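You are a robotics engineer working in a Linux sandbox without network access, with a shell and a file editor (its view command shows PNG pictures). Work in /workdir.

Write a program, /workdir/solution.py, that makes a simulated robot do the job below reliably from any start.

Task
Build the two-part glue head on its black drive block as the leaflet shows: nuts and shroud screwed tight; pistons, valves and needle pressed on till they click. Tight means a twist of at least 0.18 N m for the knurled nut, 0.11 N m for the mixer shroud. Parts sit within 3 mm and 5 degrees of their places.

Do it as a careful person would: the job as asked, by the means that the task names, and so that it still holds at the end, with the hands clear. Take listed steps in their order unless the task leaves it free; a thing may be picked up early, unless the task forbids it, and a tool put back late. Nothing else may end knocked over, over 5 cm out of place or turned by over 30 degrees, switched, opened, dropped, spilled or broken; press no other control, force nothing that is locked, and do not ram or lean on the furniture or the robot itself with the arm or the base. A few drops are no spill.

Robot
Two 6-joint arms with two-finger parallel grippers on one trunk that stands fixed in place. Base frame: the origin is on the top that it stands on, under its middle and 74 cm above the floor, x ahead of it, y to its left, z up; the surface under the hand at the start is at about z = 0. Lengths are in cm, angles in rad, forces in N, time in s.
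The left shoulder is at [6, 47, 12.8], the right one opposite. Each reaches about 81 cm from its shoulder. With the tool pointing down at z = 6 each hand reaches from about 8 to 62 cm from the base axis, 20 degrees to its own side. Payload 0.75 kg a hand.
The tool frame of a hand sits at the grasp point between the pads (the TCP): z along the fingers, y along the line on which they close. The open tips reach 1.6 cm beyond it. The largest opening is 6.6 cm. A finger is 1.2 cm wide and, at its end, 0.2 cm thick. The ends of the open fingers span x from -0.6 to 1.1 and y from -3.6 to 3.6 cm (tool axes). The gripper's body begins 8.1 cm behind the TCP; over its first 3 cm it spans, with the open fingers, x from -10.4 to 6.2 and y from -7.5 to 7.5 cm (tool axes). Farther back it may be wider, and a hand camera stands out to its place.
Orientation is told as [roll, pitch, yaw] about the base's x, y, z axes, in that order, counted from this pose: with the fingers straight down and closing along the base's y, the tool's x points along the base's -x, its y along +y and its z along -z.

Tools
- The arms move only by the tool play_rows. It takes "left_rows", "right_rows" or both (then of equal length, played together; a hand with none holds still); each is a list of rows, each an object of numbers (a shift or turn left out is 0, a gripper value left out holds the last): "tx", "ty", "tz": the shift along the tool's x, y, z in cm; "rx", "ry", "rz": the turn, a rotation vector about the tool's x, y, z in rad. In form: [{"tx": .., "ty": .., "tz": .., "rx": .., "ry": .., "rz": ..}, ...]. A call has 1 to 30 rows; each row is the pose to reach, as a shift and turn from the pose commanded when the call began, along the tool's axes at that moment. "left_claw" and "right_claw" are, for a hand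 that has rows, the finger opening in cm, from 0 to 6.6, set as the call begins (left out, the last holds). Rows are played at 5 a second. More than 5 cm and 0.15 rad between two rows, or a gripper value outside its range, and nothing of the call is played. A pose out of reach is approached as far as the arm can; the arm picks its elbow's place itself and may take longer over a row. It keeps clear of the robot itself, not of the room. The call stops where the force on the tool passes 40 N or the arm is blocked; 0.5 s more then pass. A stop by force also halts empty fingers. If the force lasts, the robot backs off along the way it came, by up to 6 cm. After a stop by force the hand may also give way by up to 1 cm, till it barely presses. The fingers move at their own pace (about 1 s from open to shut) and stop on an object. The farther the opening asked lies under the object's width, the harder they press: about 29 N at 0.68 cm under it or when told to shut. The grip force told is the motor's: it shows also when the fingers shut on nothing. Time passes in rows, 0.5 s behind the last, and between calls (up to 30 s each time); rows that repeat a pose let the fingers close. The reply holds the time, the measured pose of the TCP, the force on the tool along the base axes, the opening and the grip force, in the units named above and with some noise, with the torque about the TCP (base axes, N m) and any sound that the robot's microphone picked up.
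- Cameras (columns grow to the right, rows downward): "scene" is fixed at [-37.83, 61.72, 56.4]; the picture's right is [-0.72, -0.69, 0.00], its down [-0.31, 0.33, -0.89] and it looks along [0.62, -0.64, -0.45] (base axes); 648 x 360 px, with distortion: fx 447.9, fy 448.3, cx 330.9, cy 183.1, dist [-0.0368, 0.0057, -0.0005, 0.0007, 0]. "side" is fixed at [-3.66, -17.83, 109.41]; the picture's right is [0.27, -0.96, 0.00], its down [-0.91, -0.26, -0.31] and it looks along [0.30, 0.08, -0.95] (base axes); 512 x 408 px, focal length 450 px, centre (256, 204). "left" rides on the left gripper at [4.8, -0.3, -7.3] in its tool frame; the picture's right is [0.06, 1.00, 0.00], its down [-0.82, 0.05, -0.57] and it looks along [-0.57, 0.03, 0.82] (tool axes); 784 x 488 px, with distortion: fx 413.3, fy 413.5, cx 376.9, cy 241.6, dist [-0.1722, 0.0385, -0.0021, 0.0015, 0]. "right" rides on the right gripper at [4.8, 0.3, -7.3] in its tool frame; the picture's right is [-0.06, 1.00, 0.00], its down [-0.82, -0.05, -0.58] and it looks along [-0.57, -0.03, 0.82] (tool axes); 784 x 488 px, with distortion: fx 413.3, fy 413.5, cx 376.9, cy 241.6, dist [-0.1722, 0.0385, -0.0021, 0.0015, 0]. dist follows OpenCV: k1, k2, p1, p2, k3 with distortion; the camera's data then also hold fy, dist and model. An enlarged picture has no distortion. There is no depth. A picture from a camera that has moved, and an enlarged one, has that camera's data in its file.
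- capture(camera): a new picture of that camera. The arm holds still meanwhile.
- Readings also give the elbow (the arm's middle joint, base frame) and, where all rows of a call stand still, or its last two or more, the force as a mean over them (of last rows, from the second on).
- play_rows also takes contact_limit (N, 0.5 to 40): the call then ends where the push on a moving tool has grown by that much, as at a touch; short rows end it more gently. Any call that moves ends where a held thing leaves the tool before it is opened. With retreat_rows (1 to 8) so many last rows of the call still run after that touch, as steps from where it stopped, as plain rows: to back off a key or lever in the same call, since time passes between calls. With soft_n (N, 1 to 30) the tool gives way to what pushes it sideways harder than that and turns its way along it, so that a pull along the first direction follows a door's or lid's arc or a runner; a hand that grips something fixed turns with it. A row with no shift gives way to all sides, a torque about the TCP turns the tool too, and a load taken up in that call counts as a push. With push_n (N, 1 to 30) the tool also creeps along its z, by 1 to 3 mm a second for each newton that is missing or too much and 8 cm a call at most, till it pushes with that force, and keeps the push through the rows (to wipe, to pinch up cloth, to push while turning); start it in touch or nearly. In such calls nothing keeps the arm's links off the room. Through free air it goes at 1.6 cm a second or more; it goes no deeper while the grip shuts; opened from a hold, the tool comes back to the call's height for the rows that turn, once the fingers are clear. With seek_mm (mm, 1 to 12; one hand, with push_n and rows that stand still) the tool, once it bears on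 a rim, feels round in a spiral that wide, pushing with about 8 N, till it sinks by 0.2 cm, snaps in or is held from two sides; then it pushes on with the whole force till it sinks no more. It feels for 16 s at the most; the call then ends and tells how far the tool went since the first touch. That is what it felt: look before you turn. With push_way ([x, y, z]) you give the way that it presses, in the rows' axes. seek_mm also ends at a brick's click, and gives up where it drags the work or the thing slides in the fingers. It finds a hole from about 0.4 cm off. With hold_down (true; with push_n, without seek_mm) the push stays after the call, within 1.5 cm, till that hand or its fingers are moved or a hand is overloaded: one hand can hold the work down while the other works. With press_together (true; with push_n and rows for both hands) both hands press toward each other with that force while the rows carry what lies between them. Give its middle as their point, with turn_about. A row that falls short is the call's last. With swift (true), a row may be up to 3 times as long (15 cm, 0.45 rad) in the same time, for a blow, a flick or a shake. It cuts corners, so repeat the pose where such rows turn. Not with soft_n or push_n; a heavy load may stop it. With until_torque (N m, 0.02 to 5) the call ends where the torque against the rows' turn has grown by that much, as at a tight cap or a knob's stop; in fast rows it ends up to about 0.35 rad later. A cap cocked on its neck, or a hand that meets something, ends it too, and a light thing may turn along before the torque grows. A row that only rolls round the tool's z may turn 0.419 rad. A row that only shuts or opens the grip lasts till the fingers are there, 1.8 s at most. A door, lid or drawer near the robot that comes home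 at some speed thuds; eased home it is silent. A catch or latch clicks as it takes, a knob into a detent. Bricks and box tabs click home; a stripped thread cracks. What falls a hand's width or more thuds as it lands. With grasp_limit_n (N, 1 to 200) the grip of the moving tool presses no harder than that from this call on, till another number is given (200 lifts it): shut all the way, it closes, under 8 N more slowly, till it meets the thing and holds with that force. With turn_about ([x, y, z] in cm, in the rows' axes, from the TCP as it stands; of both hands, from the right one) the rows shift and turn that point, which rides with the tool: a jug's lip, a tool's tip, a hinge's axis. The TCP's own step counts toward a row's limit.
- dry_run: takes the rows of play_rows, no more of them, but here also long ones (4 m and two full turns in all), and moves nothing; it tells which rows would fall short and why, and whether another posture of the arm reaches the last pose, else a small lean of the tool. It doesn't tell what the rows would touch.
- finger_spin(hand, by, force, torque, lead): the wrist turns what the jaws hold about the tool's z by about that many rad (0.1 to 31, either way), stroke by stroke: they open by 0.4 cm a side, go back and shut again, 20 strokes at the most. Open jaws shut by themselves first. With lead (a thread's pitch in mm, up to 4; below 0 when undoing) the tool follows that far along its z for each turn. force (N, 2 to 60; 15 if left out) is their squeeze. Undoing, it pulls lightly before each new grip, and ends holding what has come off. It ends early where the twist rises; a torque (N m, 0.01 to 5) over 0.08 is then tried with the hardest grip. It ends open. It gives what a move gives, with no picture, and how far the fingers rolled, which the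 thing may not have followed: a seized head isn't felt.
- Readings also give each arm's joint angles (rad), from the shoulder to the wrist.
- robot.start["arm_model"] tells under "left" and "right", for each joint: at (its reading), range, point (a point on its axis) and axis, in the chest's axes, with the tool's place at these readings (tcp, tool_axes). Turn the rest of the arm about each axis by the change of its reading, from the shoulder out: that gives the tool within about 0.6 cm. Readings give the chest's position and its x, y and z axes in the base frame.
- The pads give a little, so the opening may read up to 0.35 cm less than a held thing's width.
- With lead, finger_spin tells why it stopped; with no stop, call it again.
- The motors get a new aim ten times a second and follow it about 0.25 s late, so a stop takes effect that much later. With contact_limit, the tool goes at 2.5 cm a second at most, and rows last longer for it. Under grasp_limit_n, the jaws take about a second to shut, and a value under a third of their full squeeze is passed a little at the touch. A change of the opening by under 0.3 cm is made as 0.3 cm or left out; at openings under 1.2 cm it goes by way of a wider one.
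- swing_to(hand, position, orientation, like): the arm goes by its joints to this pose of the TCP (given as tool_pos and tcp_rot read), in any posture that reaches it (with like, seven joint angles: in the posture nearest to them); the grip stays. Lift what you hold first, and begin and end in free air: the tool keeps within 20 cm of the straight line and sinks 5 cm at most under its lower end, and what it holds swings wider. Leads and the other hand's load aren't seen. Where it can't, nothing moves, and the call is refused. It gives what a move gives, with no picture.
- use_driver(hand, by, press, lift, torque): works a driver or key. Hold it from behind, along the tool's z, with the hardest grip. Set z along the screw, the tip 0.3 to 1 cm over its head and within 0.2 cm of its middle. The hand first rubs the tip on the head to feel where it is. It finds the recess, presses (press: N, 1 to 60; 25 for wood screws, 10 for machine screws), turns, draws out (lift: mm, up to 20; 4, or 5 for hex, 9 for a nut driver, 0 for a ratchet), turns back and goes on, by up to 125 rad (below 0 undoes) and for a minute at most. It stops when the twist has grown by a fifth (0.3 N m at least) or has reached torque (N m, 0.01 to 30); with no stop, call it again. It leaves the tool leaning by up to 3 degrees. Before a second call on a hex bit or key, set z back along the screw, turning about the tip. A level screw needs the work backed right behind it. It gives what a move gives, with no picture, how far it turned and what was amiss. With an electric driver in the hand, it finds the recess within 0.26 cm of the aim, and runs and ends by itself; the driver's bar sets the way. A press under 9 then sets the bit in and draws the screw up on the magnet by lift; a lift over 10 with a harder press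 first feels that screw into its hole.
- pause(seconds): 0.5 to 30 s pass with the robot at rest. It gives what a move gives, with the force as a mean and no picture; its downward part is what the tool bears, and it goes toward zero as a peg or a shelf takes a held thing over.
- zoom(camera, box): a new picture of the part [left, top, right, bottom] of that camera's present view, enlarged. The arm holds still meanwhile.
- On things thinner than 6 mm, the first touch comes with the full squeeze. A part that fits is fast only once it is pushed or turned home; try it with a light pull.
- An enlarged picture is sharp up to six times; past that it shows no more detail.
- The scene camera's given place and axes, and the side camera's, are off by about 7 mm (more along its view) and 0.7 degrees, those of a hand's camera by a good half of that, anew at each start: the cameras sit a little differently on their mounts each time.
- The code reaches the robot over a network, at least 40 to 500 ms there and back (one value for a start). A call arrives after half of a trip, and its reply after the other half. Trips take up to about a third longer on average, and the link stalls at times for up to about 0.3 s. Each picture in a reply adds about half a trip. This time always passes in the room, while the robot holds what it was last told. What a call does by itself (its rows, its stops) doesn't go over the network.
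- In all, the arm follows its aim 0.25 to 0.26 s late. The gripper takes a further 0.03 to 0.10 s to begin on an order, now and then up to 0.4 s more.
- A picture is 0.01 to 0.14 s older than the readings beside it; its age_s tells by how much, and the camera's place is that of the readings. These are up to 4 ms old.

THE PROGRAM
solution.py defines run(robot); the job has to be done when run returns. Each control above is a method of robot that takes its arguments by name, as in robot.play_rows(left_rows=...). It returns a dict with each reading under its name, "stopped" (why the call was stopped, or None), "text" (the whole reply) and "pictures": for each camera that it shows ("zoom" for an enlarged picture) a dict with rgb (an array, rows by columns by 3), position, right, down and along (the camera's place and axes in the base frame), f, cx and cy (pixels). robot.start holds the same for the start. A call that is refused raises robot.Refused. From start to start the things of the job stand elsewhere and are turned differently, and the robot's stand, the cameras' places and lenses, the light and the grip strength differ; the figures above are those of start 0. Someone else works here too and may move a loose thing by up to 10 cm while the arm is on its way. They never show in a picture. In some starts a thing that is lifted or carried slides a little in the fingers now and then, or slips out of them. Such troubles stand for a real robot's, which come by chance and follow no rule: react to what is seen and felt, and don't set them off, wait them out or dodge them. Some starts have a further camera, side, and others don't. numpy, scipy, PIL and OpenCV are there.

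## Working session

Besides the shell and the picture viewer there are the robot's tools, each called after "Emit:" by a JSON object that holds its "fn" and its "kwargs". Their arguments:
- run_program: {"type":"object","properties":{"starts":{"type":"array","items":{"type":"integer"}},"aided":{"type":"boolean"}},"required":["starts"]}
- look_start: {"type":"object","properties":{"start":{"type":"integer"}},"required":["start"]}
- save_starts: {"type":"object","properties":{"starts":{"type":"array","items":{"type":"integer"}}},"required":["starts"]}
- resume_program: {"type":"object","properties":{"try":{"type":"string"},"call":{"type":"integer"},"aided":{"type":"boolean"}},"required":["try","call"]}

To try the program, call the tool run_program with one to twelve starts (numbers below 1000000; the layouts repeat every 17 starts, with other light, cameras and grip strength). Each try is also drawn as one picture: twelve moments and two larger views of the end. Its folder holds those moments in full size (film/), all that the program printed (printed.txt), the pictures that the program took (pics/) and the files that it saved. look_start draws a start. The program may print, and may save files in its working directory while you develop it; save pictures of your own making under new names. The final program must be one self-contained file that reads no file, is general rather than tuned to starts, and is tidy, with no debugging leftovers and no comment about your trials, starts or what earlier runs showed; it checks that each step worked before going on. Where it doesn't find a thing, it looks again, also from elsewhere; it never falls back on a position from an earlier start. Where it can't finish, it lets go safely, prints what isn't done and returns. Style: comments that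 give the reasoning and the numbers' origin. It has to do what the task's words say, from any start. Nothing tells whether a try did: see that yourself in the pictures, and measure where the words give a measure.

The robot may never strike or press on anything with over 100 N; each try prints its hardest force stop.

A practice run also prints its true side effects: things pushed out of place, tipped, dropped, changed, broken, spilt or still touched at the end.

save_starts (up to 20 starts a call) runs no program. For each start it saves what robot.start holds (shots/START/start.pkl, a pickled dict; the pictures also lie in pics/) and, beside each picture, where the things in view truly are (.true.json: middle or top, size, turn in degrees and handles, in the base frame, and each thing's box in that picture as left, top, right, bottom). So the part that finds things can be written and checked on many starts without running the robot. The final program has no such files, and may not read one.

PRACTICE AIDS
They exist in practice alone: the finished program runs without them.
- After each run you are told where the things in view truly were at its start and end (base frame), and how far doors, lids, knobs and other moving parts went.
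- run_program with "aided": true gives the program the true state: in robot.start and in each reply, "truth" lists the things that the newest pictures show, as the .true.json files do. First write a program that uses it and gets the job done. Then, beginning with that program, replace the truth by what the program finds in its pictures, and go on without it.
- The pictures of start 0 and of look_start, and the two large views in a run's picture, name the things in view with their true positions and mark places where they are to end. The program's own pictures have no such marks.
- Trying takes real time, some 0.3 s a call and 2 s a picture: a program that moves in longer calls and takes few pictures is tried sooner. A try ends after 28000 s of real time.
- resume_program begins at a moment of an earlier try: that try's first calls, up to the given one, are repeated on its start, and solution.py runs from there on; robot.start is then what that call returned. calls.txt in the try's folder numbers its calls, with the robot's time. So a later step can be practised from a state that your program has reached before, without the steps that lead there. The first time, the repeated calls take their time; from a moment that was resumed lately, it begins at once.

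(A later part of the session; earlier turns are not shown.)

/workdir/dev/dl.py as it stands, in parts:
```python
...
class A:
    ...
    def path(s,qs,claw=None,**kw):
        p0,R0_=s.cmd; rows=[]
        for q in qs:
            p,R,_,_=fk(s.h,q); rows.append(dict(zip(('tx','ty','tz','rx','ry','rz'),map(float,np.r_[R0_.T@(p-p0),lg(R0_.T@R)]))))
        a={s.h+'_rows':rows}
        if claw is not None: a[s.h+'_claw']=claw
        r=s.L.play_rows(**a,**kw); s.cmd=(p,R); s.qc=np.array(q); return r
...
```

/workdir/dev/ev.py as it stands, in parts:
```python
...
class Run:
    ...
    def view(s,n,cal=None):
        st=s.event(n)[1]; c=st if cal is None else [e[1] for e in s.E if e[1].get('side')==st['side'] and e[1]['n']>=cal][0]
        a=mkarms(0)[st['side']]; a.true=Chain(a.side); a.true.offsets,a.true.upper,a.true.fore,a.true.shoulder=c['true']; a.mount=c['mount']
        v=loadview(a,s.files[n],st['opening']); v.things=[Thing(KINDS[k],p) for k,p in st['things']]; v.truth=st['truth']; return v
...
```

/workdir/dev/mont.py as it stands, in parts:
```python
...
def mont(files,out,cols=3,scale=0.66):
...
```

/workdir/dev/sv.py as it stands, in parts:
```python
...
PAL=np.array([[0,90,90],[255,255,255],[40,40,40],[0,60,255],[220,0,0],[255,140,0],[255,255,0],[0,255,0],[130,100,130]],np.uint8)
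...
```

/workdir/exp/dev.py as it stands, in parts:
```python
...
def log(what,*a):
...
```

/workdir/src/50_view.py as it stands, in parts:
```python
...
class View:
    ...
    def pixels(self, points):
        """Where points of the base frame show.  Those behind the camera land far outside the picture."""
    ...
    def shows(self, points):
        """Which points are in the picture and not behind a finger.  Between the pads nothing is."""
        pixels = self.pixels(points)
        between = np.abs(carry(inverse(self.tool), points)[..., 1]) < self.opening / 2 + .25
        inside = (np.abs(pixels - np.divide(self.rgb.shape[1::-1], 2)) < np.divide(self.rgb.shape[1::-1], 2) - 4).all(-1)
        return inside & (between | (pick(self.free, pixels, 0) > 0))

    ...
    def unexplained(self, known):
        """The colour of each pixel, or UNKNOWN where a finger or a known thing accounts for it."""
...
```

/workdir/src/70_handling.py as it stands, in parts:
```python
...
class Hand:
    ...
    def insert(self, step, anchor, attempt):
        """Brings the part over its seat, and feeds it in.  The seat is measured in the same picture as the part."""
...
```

```bash
cd /workdir; grep "resin" runs/035_start60/log.txt | cut -c1-150 | sed -n '1p;2p;$p'; for x in "53 98 110" "58 478 490" "61 180 190" "67 328 380"; do set -- $x; echo "== $1"; awk -v a=$2 -v b=$3 '$1>=a && $1<=b' runs/035_start$1/log.txt | cut -c1-160 | awk '!/find/ || ++n<4 || n>17'; done
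```

```text
54 find resin barrel [ 47.88 -37.62] z-0.0 c0.75 q0.24 s0.62; [ 46.84 -37.05] z1.0 c0.81 q0.18 s0.58
56 find resin barrel [ 48.5  -37.75] z0.1 c0.86 q0.31 s0.74; [ 48.8 -37.2] z-0.0 c0.87 q0.22 s0.66
90 find resin barrel [ 48.49 -37.79] z-0.1 c0.84 q0.29 s0.72; [ 48.5  -37.75] z0.1 c0.83 q0.29 s0.71
== 53
99 PLAN large piston [12.13 36.82  0.81] left lean 12  cost 2.7 (1.4 0.6) seat
101   before q 0.73 a 44 [ 0.01 -0.02  0.01] [-0.  0.  0.] err [-0.   -0.2  -0.08] tilt 0/0 
104    ! left hand out of reach, approached as far as the arm can: row 1 (row 1: the arm would meet the robot's body; s
104 TROUBLE Trouble('the hand met something')
104 PLAN large piston [12.14 36.79  0.82] left lean 12  cost 3.0 (1.7 0.7) seat
106   before q 0.68 a 44 [0.02 0.   0.  ] [-0.  0.  0.] err [ 0.02 -0.19 -0.08] tilt 0/0 
108    ! left hand out of reach, approached as far as the arm can: row 1 (row 1: the arm would meet the robot's body; s
108 TROUBLE Trouble('the hand met something')
108 PLAN large piston [12.16 36.8   0.82] left lean 24  cost 3.2 (1.4 0.9) seat
110   before q 0.75 a 47 [-0.01 -0.01 -0.  ] [ 0.  0. -0.] err [ 0.01 -0.2  -0.09] tilt 0/0 
== 58
482   gripped 2.05 [-0.12 -0.04 -0.22] B 1
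484    ! stopped in row 6 (right hand): the held thing left the tool; the commanded pose is now the measured one
484 TROUBLE Trouble('the hand was stopped on its way')
485 TROUBLE Lost('it slipped out of the fingers')
485 find mixer shroud 
487 find mixer shroud [ 25.97 -27.3 ] z0.1 c0.81 q0.56 s0.97; [ 26.25 -27.3 ] z-0.1 c0.75 q0.35 s0.73
489 find mixer shroud [ 25.95 -27.29] z0.1 c0.89 q0.57 s1.02; [ 25.96 -27.26] z-0.1 c0.90 q0.39 s0.84
489 PLAN mixer shroud [ 25.95 -27.29   1.33] right lean 35  cost 4.5 (2.6 1.4) seat
== 61
182   seated q 0.46 a 184 [-0.01 -0.04 -0.07] [ 0.1 -0.2 -0. ] err [-0.02 -0.05 -0.15] tilt 0/0 c 0.91
182 DONE manifold 297.8
182 PLAN knurled nut [ 6.65 31.72  1.03] left lean 12  cost 1.6 (0.8 0.6) seat
184   before q 0.88 a 33 [ 0.07 -0.01 -0.02] [ 0.  0. -0.] err [ 0.06 -0.13 -0.09] tilt 0/0 
185    ! left hand out of reach, approached as far as the arm can: row 2 (row 2: the arm would meet the robot's body; s
185 TROUBLE Trouble('the hand met something')
185 PLAN knurled nut [ 6.72 31.71  1.01] left lean 24  cost 1.9 (0.8 0.7) seat
187   before q 0.89 a 36 [-0.03  0.01 -0.  ] [-0. -0. -0.] err [ 0.03 -0.12 -0.09] tilt 0/0 
== 67
331   gripped 2.5 [-0.03 -0.1  -0.07] B -0
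332    ! stopped in row 2 (right hand): the held thing left the tool; the commanded pose is now the measured one
333 TROUBLE Lost('it slipped out of the fingers')
333 find knurled nut 
335 find knurled nut [ 27.64 -36.84] z0.5 c0.68 q0.41 s0.75; [ 27.77 -36.82] z0.5 c0.63 q0.37 s0.69
337 find knurled nut [ 27.67 -36.86] z0.5 c0.73 q0.35 s0.72; [ 27.63 -36.87] z0.5 c0.70 q0.36 s0.72
368 find knurled nut [ 27.8  -36.32] z0.4 c0.85 q0.26 s0.68; [ 27.72 -36.81] z0.6 c0.78 q0.29 s0.67
370 find knurled nut [ 27.8  -36.32] z0.4 c0.85 q0.26 s0.68; [ 27.72 -36.81] z0.6 c0.78 q0.29 s0.67
372 find knurled nut [ 27.8  -36.32] z0.4 c0.85 q0.26 s0.68; [ 27.72 -36.81] z0.6 c0.78 q0.29 s0.67
372 TROUBLE Trouble('the knurled nut is lost')
372 find knurled nut 
375 find knurled nut [ 27.53 -36.52] z0.5 c0.63 q0.34 s0.66; [ 27.93 -36.86] z0.5 c0.47 q0.38 s0.61
377 find knurled nut [ 27.55 -36.54] z0.5 c0.71 q0.29 s0.65; [ 27.41 -36.28] z0.5 c0.57 q0.35 s0.63
379 find knurled nut [ 27.63 -36.96] z0.5 c0.76 q0.32 s0.70; [ 27.73 -36.24] z0.4 c0.78 q0.26 s0.65
```

```bash
cd /workdir/dev; cat > /tmp/t.py <<'EOF'
import sys; sys.path.insert(0,'/workdir/dev')
from ev import *
r=Run('035_start60'); ims=[]
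for e in r.E:
    if e[0]=='picture' and e[1]['n']>15:
        v=r.view(e[1]['n']); p=np.array([[4.5,24.7,2.5]])
        if v.shows(p)[0] and len(ims)<8:
            x,y=v.pixels(p)[0].astype(int); c=PAL[v.unexplained([])]
            crop=lambda im:cv2.resize(cv2.getRectSubPix(im,(120,120),(float(x),float(y))),None,fx=1.6,fy=1.6)
            ims+=[crop(v.raw),crop(c)]
            light=np.log(v.rgb+np.float32(10)); rr,g,b=(some:=light[::5,::5].reshape(-1,3)).T; m=np.median(some[(g-rr>.2)&(np.abs(g-b-.08)<.25)],0); l=light-m
            f=np.median((l[...,0]-l[...,1])[v.free==0]); q=l[y-3:y+4,x-3:x+4].reshape(-1,3).mean(0); print(e[1]['n'],'mat',np.exp(m)-10,'fing %.2f'%f,'barrel %.2f %.2f'%(q[0]-q[1],q[2]-q[1]))
mont(ims,'/tmp/a.png',4,1)
EOF
python3 /tmp/t.py
```

```text
19 mat [ 52. 101.  97.] fing 0.54 barrel -0.06 0.61
21 mat [ 54. 104. 101.] fing 0.50 barrel 0.05 0.82
23 mat [ 59. 115. 110.] fing 0.54 barrel 0.27 0.12
40 mat [45. 84. 82.] fing 0.51 barrel -0.16 0.63
```

```bash
cd /workdir; wc -l src/*.py; cat src/56_find.py
```

```text
    19 src/00_head.py
   130 src/10_geometry.py
   249 src/20_arm.py
   213 src/30_things.py
   124 src/35_room.py
   161 src/40_grasps.py
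   122 src/50_view.py
    60 src/55_fit.py
   191 src/56_find.py
    40 src/58_calibrate.py
   197 src/60_cell.py
   197 src/70_handling.py
   135 src/75_screwing.py
   204 src/80_job.py
  2042 total
# ---------------------------------------------------------------- finding a thing

@functools.lru_cache(maxsize=None)
def template(kind, attitude):
    """Points by turns just under a resting thing's top and on the table round it, and what each colour counts there.

    Gives the thing's pose too; its hold lies over the origin.
    """
    rest = resting(kind, [0, 0], 0, attitude)
    rest = shifted(rest, carry(rest, Z * kind.hold) * [-1, -1, 0])
    solid, rims = Room([Thing(kind, rest, 0)]), carry(rest, kind.rims[:, 0])
    random = np.random.default_rng(0)
    inside = random.uniform(rims.min(0), rims.max(0), (20000, 3))
    inside = inside[(solid.distance(inside) < -.12) & (solid.distance(inside + .45 * Z) > -.12)]
    ground = random.uniform(rims.min(0) - 2, rims.max(0) + 2, (6000, 3)) * [1, 1, 0]
    off = solid.distance(ground[:, None] + np.outer(np.linspace(0, min(rims[:, 2].max(), 5), 15), Z)).min(1)
    ground = ground[np.abs(off - .4 - .03 * kind.radius) < .15]
    ground = ground[~kind.hides(carry(inverse(rest), 500 * Z), carry(inverse(rest), ground))]
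    points = np.stack([some[scattered(some, 32, some.mean(0)[None])] for some in (inside, ground)], 1).reshape(-1, 3)
    counts = np.zeros((len(points), UNKNOWN + 1), np.float32)
    for row, height in zip(counts[::2], carry(inverse(rest), points[::2])[:, 2]):
        own, allowed = kind.coat(height)
        row[:UNKNOWN], row[allowed], row[own] = -1, .3, 1
    counts[1::2, MAT] = 1
    counts[1::2, [BLUE] + [colour for _, own, _ in kind.paint for colour in own]] = -1   # blue: it is on a bin
    counts[1::2, DARK] *= .3   # may be its shadow
    return rest, points.astype(np.float32), counts


def colour_scores(kind, attitude, places, views, colours, count):
    """How well the colours in the views fit the template's first points at each of these level poses."""
    _, points, counts = template(kind, attitude)
    points = carry(places, points[:count])
    total, known = np.zeros((2, len(places)))
    for view, image in zip(views, colours):
        near = (np.abs(view.pixels(places[:, :3, 3]) - view.centre) < view.centre + 20 * kind.radius).all(1)
        seen = pick(image, view.pixels(points[near]), UNKNOWN)
        total[near] += counts[np.arange(count), seen].sum(1)
        known[near] += (seen != UNKNOWN).sum(1)
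    return total / (known + count)


def floor_under(places, known):
    """The height of the table, or of the flat top of a known thing, at these places.  NaN inside the leaflet."""
    heights = np.zeros(len(places))
    for thing in known:
        if thing.kind is LEAFLET:   # it is folded like a tent, with a floor
            x, y, _ = carry(inverse(pose(thing.pose[:3, 3], about(2, heading_of(thing.pose[:3, 2])))), places).T
            heights[(x > 0) & (np.abs(y) < 22)] = np.nan
        elif thing.pose[2, 2] > .99:
            local = np.abs(carry(inverse(thing.pose), places * [1, 1, 0]))
            for hx, hy, _, top, _ in thing.kind.boxes:
                heights = np.maximum(heights, (local[:, 0] < hx) * (local[:, 1] < hy) * (top + thing.pose[2, 3]))
    return heights


def guesses(kind, attitude, views, colours, known, count, raised=False, table=0.):
    """The resting poses that fit the colours best, no two alike: on the table, or raised on a known thing."""
    rest, points, _ = template(kind, attitude)
    step, hold = max(.3, .06 * kind.radius), carry(rest, Z * kind.hold)
    cells = np.mgrid[-3:52:step, -52:52:step, :1].reshape(3, -1).T
    cells[:, 2] = floor_under(cells, known)
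    cells = cells[cells[:, 2] > 0 if raised else cells[:, 2] == 0] + Z * table
    # Only where the hold shows about its own colour in most views is it worth trying the whole template.
    own = kind.coat(kind.hold)[0]
    votes = np.zeros(len(cells))
    for view, image in zip(views, colours):
        size = int(max(kind.width, .5) * .6 * view.focal[0] / view.pose[2, 3]) | 1
        vote = np.where(cv2.dilate(np.isin(image, own).astype(np.uint8), np.ones((size, size))), 2, image == UNKNOWN)
        votes += pick(vote.astype(np.uint8), view.pixels((cells + hold).astype(np.float32)), 1) - 1.
    cells = cells[np.argsort(-votes)[:min((votes > 0).sum(), 4000)]]
    cells = cells[Room(known).distance(cells + hold) > 0]
    turns = min(int(5 * np.hypot(*points[:, :2].T).max() / step), 72) if attitude == LYING or kind.boxes else 1
    if not len(cells):
        return []
    places = pose(cells[:, None], about(2, np.arange(turns) * 2 * np.pi / turns)).reshape(-1, 4, 4).astype(np.float32)
    for tried, kept in (12, 8000), (32, 1000), (64, 1000):   # more and more points on fewer and fewer places
        scores = np.concatenate([colour_scores(kind, attitude, part, views, colours, tried)
                                 for part in np.array_split(places, 1 + len(places) * tried // 100000)])
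        best = np.argsort(-scores)[:kept]
        places = places[best]
    places, found = places[scores[best] > .6 * scores.max()].astype(float), []
    while len(places) and len(found) < count:
        found.append(places[0] @ rest)
        apart = np.linalg.norm(carry(places, points[:12]) - carry(places[0], points[:12]), axis=2).max(1)
        places = places[apart > .6 + .2 * kind.radius]
    return found


def lettering(thing, views):
    """From 1 if the views show the blue A and the red B where the pose has them, to -1 if swapped."""
    votes = [0]
    for view in views:
        for points, normal, sign in thing.kind.labels:
            points = carry(thing.pose, points)
            if unit(view.pose[:3, 3] - points[0]) @ thing.pose[:3, :3] @ normal > .25:
                seen = pick(view.unexplained([]), view.pixels(points), UNKNOWN)
                votes += list(sign * ((seen == BLUE) * 1. - (seen == RED))[seen != UNKNOWN])
    return np.mean(votes)


def ends_swapped(piston, view):
    """Whether a close view shows a piston to be the other way round.  Its lower end has a dark bore."""
    upward = unit(view.pose[:3, 3] - piston.middle) @ piston.pose[:3, 2]
    rings = [circle(Z * piston.kind.height * (upward > 0), share * piston.kind.width)[0] for share in (.06, .32)]
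    middle, face = (np.median(pick(view.rgb[..., 1], view.pixels(carry(piston.pose, ring)), 0)) for ring in rings)
    return abs(upward) > .3 and (middle < .85 * face) == (upward > 0)


def settle(thing, views, known, doubt=.3):
    """Fits a thing that rests on something, and is known to about `doubt` cm."""
    kind = thing.kind
    heading = min(1.5 * doubt / kind.radius, .3)
    if is_lying(thing.pose) and kind is not LEAFLET:   # it may lie with one end on something
        frame = pose(thing.middle, about(2, np.arctan2(thing.pose[1, 2], thing.pose[0, 2])))
        return Fit(thing, views, frame, [doubt, doubt, .12, 1e-3, .05, heading], known)
    return Fit(thing, views, pose(thing.middle), [doubt, doubt, .04, .002, .002, heading if kind.boxes else 1e-3], known)


def end_for_end(kind, where):
    """The pose of a resting part that is the other way round.  A needle's tip hardly shows, so its hub stays put."""
    if is_lying(where):
        return swung(where, Z * (kind.hold if kind is NEEDLE else kind.height / 2), np.pi)
    return where @ pose(Z * kind.height, about(0, np.pi))


def examine(part, view, known):
    """Fits a resting part in a close view, which may show it to be the other way round than it seemed from afar."""
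    fit = settle(part, [view], known, .25)
    if part.kind in (LARGE_PISTON, SMALL_PISTON):
        if ends_swapped(Thing(part.kind, fit.pose), view):
            log('FLIPPED')  # DEV
            fit.pose = end_for_end(part.kind, fit.pose)
    elif part.kind.flips or is_lying(part.pose):
        other = settle(Thing(part.kind, end_for_end(part.kind, part.pose)), [view], known, .25)
        if other.quality > fit.quality + .08:
            log('FLIPPED', fit.quality, other.quality)  # DEV
            fit = other
    if fit.quality < GOOD_FIT:   # it may lean on something
        leaning = Fit(Thing(part.kind, fit.pose), [view], pose(part.middle), [.3, .3, .3, .2, .2, .2], known, 128)
        if leaning.quality > max(GOOD_FIT + .05, fit.quality + .1):
            log('LEANING', fit.quality, leaning.quality)  # DEV
            fit = leaning
    return fit


def likeness(thing, views, colours, raised):
    """How well the colours on a resting thing and round it fit the views: the worse of the two, up to 1.

    Round a thing that is raised on another there is no mat to be seen.
    """
    attitude = LYING if is_lying(thing.pose) else STANDING if thing.pose[2, 2] > 0 else UPSIDE_DOWN
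    rest, points, counts = template(thing.kind, attitude)
    axis = 2 if attitude == LYING else 0
    R = about(2, np.arctan2(*thing.pose[1::-1, axis]) - np.arctan2(*rest[1::-1, axis]))
    points = thing.middle + (points - Thing(thing.kind, rest).middle) @ R.T
    to_thing, total, known = inverse(thing.pose), np.zeros(2), np.zeros(2)
    for view, image in zip(views, colours):
        seen = pick(image, view.pixels(points), UNKNOWN)
        seen[1::2][thing.kind.hides(carry(to_thing, view.pose[:3, 3]), carry(to_thing, points[1::2]))] = UNKNOWN
        total += counts[np.arange(len(points)), seen].reshape(-1, 2).sum(0)
        known += (seen != UNKNOWN).reshape(-1, 2).sum(0)
    return ((total + [0, 6.4 * raised]) / (known + [6, 2 + 6 * raised])).min()


def own_colour(thing, views, others):
    """The share of an upright thing's top that shows its own colour, as far as nothing hides it."""
    rest, points, counts = template(thing.kind, STANDING)
    points, votes = carry(thing.pose @ inverse(rest), points[::2]), [0]
    for view in views:
        seen = pick(view.unexplained([]), view.pixels(points), UNKNOWN)
        for other in others:
            seen[other.kind.hides(*(carry(inverse(other.pose), at) for at in (view.pose[:3, 3], points)))] = UNKNOWN
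        votes += list((counts[::2][np.arange(len(points)), seen] == 1)[seen != UNKNOWN])
    return np.mean(votes)


def find(kind, views, known, attitudes=(STANDING, LYING)):
    """Fits of the places at which a thing of this kind may be, each with a score, the best first."""
    colours, fits = [view.unexplained(known) for view in views], []
    for attitude, raised in itertools.product(attitudes, (False, True)):
        places = guesses(kind, attitude, views, colours, known, 2 if raised else 4, raised)
        if places and attitude == LYING and kind.width:   # colours may not tell a part's ends apart
            places.append(end_for_end(kind, places[0]))
        for where in places:
            fit = settle(Thing(kind, where), views, known, .15 + .04 * kind.radius)
            found = Thing(kind, fit.pose)
            fit.colour = likeness(found, views, colours, raised)
            fit.score = .5 * (fit.colour + lettering(found, views)) + fit.quality - .08 * (attitude == UPSIDE_DOWN)
            fits.append(fit)
    return sorted(fits, key=lambda fit: -fit.score)
```

```bash
cd /workdir; cat dev/ft.py; cat dev/lt.py | head -40; cat src/60_cell.py
```

```text
"""offline finder test on the survey views of finished runs: ft.py 'PAT' [kind]"""
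from ev import *
def survey_views(r):
    pics=[e for e in r.E if e[0]=='picture']
    first=[e for e in r.E if e[0]=='before'][0][1]['n'] if any(e[0]=='before' for e in r.E) else pics[-1][1]['n']
    V=[]
    for e in pics:
        n=e[1]['n']
        if n>=first: break
        try: v=r.view(n,cal=first)
        except IndexError: v=r.view(n,cal=[p[1]['n'] for p in pics if p[1]['side']==e[1]['side']][-1])
        v.n=n; V.append(v)
    things=r.view(first).things
    T={}
    for v in V:
        for o in v.truth: T[(o['name'],tuple(round(x) for x in o['centre']))]=o
    return V,things,list(T.values())
if __name__=='__main__':
  for d in sorted(sum((glob.glob('/workdir/runs/'+p) for p in sys.argv[1].split()),[])):
    r=Run(os.path.basename(d)); V,things,T=survey_views(r)
    block=[t for t in things if t.kind is BLOCK][0]; A=align(block)
    V=[v for v in V if v.pose[2,3]>31.5][:16]
    for t in things:
        if t.kind is LEAFLET: t.margin=1.
    out=[]
    for k in TO_FIND[2:]:
        if len(sys.argv)>2 and sys.argv[2] not in k.name or k.name in[o[0] for o in out]: continue
        known=[t for t in things if t.kind not in TO_FIND[TO_FIND.index(k):]]
        true=[carry(A,o['centre']) for o in T if o['name']==k.name]
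        fits=find(k,V,known)
        ok=[min(np.linalg.norm(Thing(k,f.pose).middle-c) for c in true)<.6 for f in fits]
        good=[max([f.score for f in fits if np.linalg.norm(Thing(k,f.pose).middle-c)<.6],default=0) for c in true]
        far=[f.score for f in fits if min(np.linalg.norm(Thing(k,f.pose).middle-c) for c in true)>1.5]
        out.append((k.name,min(good),max(far,default=0)))
    print(d[-11:],len(V),' '.join('%s %.2f/%.2f%s'%(n.split()[-1][:4] if 'pist' not in n else n[:3],g,b,'!'*int(g<max(b+.1,.75))) for n,g,b in out),flush=True)
"""offline leaflet finder test"""
from ft import *
import time
def load(d):
    r=Run(os.path.basename(d)); V,things,T=survey_views(r)
    block=[t for t in things if t.kind is BLOCK][0]; A=align(block)
    V=[v for v in V if v.pose[2,3]>31.5]
    L=[v for v in V if v.arm.side=='left' and v.n<40]; R=[v for v in V if v.arm.side=='right' and v.n<70]
    def six(W):
        for i in range(len(W)-5):
            if all(W[j+1].n-W[j].n<=4 for j in range(i,i+5)) and i>0: return W[i:i+6]
    V=six(L)+six(R)
    o=[o for o in T if 'leaflet' in o['name']][0]
    P=A@resting(LEAFLET,np.array(o['centre'][:2]),np.radians(o['yaw']+90),LYING)
    return r,V,things,T,block,A,P
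if __name__=='__main__':
    r,V,things,T,block,A,P=load('/workdir/runs/'+sys.argv[1])
    t=Thing(LEAFLET,P); print(P,t.middle)
    ims=[]
    for v in V:
        if v.shows(carry(P,LEAFLET.rims[:,0])).sum()>5:
            ims+=[draw(v,[t]),PAL[v.unexplained([block])]]
    mont(ims,'/tmp/a.png',4,.5)
# ---------------------------------------------------------------- the work cell

def slab(x0, x1, top):
    return Thing(Kind('slab', boxes=[((x1 - x0) / 2, 60, 0, top, 0)]), pose([(x0 + x1) / 2, 0, 0]))


# Until things are found the hands stay above whatever may be there: the tie rods are 11.6 cm high, the
# leaflet at the back 26.5.
UNSEEN = [slab(0, 56, 13), slab(43, 70, 27)]
# Big and gaudy things are looked for first, so that they can't be taken for the small and pale ones.
GAUDY = [LEAFLET, PEG_BOARD, MANIFOLD, RESIN_BARREL, HARDENER_BARREL, NUT, NUT]
FAINT = [VALVE, VALVE, SHROUD, LARGE_PISTON, MIXER, SMALL_PISTON, NEEDLE]
TO_FIND = GAUDY + FAINT  # DEV
# Seen from 37 cm, these spots cover one arm's half of the table about twice over.
SURVEY_SPOTS = np.array([[40, 11, 0], [24, 11, 0], [8, 11, 0], [8, 34, 0], [24, 34, 0], [40, 34, 0.]])
# A right fit finds over half of a thing's edges and has a score near 1; wrong ones stay well under that.
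GOOD_FIT, LIKELY, SURE = .45, .75, .95


class Cell:
    """The two arms, and what is known of the things on the table."""

    def __init__(self, robot):
        self.robot, self.block = robot, None
        self.arms = [Arm(robot, side) for side in ('left', 'right')]
        self.things = [Thing(POST, pose())] + [Thing(STAND, pose(place)) for place in STANDS]
        self.surveyed = False

    def known(self, *without):
        return [thing for thing in self.things if thing not in without]

    def room(self, *without, also=()):
        """Bins and boxes may stand from 26 cm behind the block on, though not where a part lies."""
        if not self.surveyed:
            return Room(self.known(*without) + UNSEEN)
        front = max([self.block.pose[0, 3] + 25.5] + [thing.middle[0] + 3 for thing in self.things if thing.kind.width])
        return Room([*self.known(*without), *also, slab(front, 70, 9)])

    def travel(self, arm, goal, opening=OPEN, holding=None):
        """Takes a hand to a posture.  holding: the part in its fingers, and the part's pose in the tool's frame."""
        if joint_room(goal) < -.03:
            raise Trouble('out of reach')
        if holding:
            part, held = holding
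            balls = part.kind.balls()
            path = self.room(part).route(arm, goal, arm.opening, np.c_[carry(held, balls[:, :3]), balls[:, 3]])
        else:
            path = self.room().route(arm, goal, max(opening, arm.opening))
        if not arm.follow(path, claw=None if holding else opening):
            raise Trouble('the hand was stopped on its way')

    def park(self, *arms):
        """Takes hands aside, out of the other one's way and sight."""
        for arm in arms:
            aside = pose([30, -42 * arm.chain.mirror, 28], TOOL_DOWN)
            if np.linalg.norm(gap(aside, arm.tool())[:3]) > 8:
                self.travel(arm, arm.solve(aside), arm.claw)

    def other(self, arm):
        return self.arms[arm is self.arms[0]]

    def picture(self, arm):
        view = View(arm, self.robot.capture(camera=arm.side)['pictures'][arm.side])
        log('picture', arm, view)  # DEV
        arm.q = view.q
        return view

    def look_from(self, arm, posture):
        self.park(self.other(arm))
        self.travel(arm, posture)
        return self.picture(arm)

    def look_at(self, target, distances, arms=None, whim=0.):
        """A picture from nearly above a place, with little travel.  With whim, from another side each time."""
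        room, choices = Room(self.things + UNSEEN), []
        for farther in 0, 8, 16:
            for arm in arms or self.arms:
                postures = viewpoints(arm, room, target, np.add(distances, farther), .5 + farther / 40)
                steep = -(arm.tool(postures) @ arm.mount)[:, 2, 2]
                costs = np.linalg.norm((postures - arm.q) * JOINT_LEVERS, axis=1) / 30 - 6 * steep
                choices += [(cost + whim * CHANCE.random(), arm, q) for cost, q in zip(costs, postures)]
            if choices:
                return self.look_from(*min(choices, key=lambda choice: choice[0])[1:])
        raise Trouble('no hand can look at that place')

    def spot_block(self, view):
        """Fits the block in a picture from an arm whose errors aren't known, so that the table seems off by 3 cm."""
        colours = [view.unexplained([])]
        fits = [Fit(Thing(BLOCK, where), [view], pose(carry(where, 2 * Z), view.pose[:3, :3]),
                    [.4, .4, 1.5, .05, .05, .05], starts=32)
                for table in (0, -3, 3) for where in guesses(BLOCK, STANDING, [view], colours, [], 4, table=table)
                if where[0, 0] > 0]   # it is bolted down with its letters towards the robot
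        if fits:
            best = max(fits, key=lambda fit: fit.quality * fit.amount ** .5)
            return Fit(Thing(BLOCK, best.pose), [view], view.pose, [.2, .2, .5, .005, .005, .01])

    def calibrate_arm(self, arm, sightings):
        """Looks at the block from afar, then from postures as unlike as can be.  Gives the views and their fits."""
        for attempt in range(5):
            view = self.look_at(np.array([22., 0, 3]), (38, 44), [arm], whim=attempt)
            fit = self.spot_block(view)
            log('first', fit)  # DEV
            if not fit or fit.quality < GOOD_FIT + .05 or fit.amount < 100:
                continue
            level = pose(fit.pose[:3, 3] * [1, 1, 0], about(2, turn_of(fit.pose)[2]))
            block = fit.thing = self.block or Thing(BLOCK, level)
            own = [(view, fit)]
            calibrate(sightings + own)
            postures = viewpoints(arm, self.room(), carry(block.pose, 4 * Z), (20, 28), .9)
            weights = np.array([3, 2, 2, 1, 1, .6])
            postures = list(postures[scattered(postures * weights, 6, [arm.q * weights])])
            while postures:
                view = self.look_from(arm, postures.pop(np.abs(np.array(postures) - arm.q).max(1).argmin()))
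                fit = Fit(block, [view], view.pose, np.repeat([1.2, .05], 3) / (1 + len(own)), starts=48)
                log('cal', fit)  # DEV
                if fit.quality > GOOD_FIT:
                    own.append((view, fit))
                    calibrate(sightings + own)
            if len(own) > 4:
                self.block = block
                return own
        raise Trouble('the drive block was not found')

    def recalibrate(self, views, landmarks):
        """Calibrates the arms anew with every good sighting of these level things."""
        sightings = []
        for view in views:
            view.place()
            for thing in landmarks:
                fit = Fit(thing, [view], view.pose, [.2, .2, .2, .005, .005, .005], self.things, starts=8)
                if fit.amount > .6 * thing.kind.radius + 6 and fit.quality > GOOD_FIT + .03:
                    sightings.append((view, fit))
        misfits = calibrate(sightings)
        log('recal', misfits)  # DEV
        for view in views:
            view.place()

    def search(self, kind, views, spots, attitudes, known):
        """Finds a thing in the views.  Takes a close look where in doubt, and looks at the spots if it is not there."""
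        spots, examined = list(spots), []
        while True:
            fits = find(kind, views, known, attitudes) if views else []
            log('find', kind, fits)  # DEV
            rivals = [fit for fit in fits if fit.score > max(fits[0].score - .15, LIKELY - .2)]
            places = [Thing(kind, fit.pose).middle for fit in rivals]
            clear = rivals and len(views) > 1 and rivals[0].score > SURE and np.ptp(places, axis=0).max() < 2
            doubtful = [place for place in places if all(np.linalg.norm(place - other) > 4 for other in examined)]
            if doubtful and not clear and kind.radius < 8.5 and len(examined) < 6:
                examined.append(doubtful[0])
                views.append(self.look_at(doubtful[0], (19, 24)))
            elif rivals and rivals[0].score > LIKELY:
                return rivals[0].pose
            elif spots:
                views.append(self.look_at(spots.pop(0), (30, 38), whim=2.))
            else:
                return None

    def survey(self):
        """Calibrates the arms, and finds the block, the parts and what stands in the way."""
        sightings, views = [], []
        for arm in self.arms:
            sightings += self.calibrate_arm(arm, sightings)
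            views += [self.look_at(spot * [1, -arm.chain.mirror, 1], (34, 40), [arm]) for spot in SURVEY_SPOTS]
        self.things.append(self.block)
        close = [view for view, _ in sightings]
        self.recalibrate(close + views, [self.block])
        for kinds in GAUDY, FAINT:
            for kind in kinds:
                attitudes = [LYING] if kind is LEAFLET else [STANDING] if kind is PEG_BOARD else [STANDING, LYING]
                where = self.search(kind, views, self.everywhere() * (kind is not PEG_BOARD), attitudes, self.things)
                if where is not None:
                    self.things.append(Thing(kind, where, 1. if kind is LEAFLET else .25))
                elif kind is not PEG_BOARD:
                    raise Trouble(f'the {kind.name} was not found')
            # Things that stand on the table tie the calibration down far from the block.
            loose = [thing for thing in self.things if thing.kind in GAUDY + FAINT]
            landmarks = [thing for thing in loose if thing.pose[2, 2] > .99 and thing.pose[2, 3] < .3]
            for thing in landmarks:
                thing.pose = pose(thing.pose[:3, 3] * [1, 1, 0], about(2, turn_of(thing.pose)[2]))
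            self.recalibrate(close + views, [self.block] + landmarks)
            for thing in loose:
                if thing not in landmarks:
                    thing.pose = settle(thing, views, self.things, .15).pose
        self.surveyed = True

    def everywhere(self, near=np.zeros(3)):
        """The spots that cover the table, the nearest first."""
        return sorted(np.r_[SURVEY_SPOTS, SURVEY_SPOTS * [1, -1, 1]], key=lambda spot: np.linalg.norm(spot - near))

    def find_again(self, part, near):
        """Finds a part that was moved or has fallen, and is likely to be near a place."""
        around = near * [1, 1, 0] + np.array([[0, 0, 0], [6, 6, 0], [6, -6, 0], [-6, -6, 0], [-6, 6, 0]])
        where = self.search(part.kind, [], list(around) + self.everywhere(near),
                            [STANDING, LYING] + [UPSIDE_DOWN] * part.kind.flips, self.known(part))
        if where is None:
            raise Trouble(f'the {part.kind.name} is lost')
        part.pose = where
```

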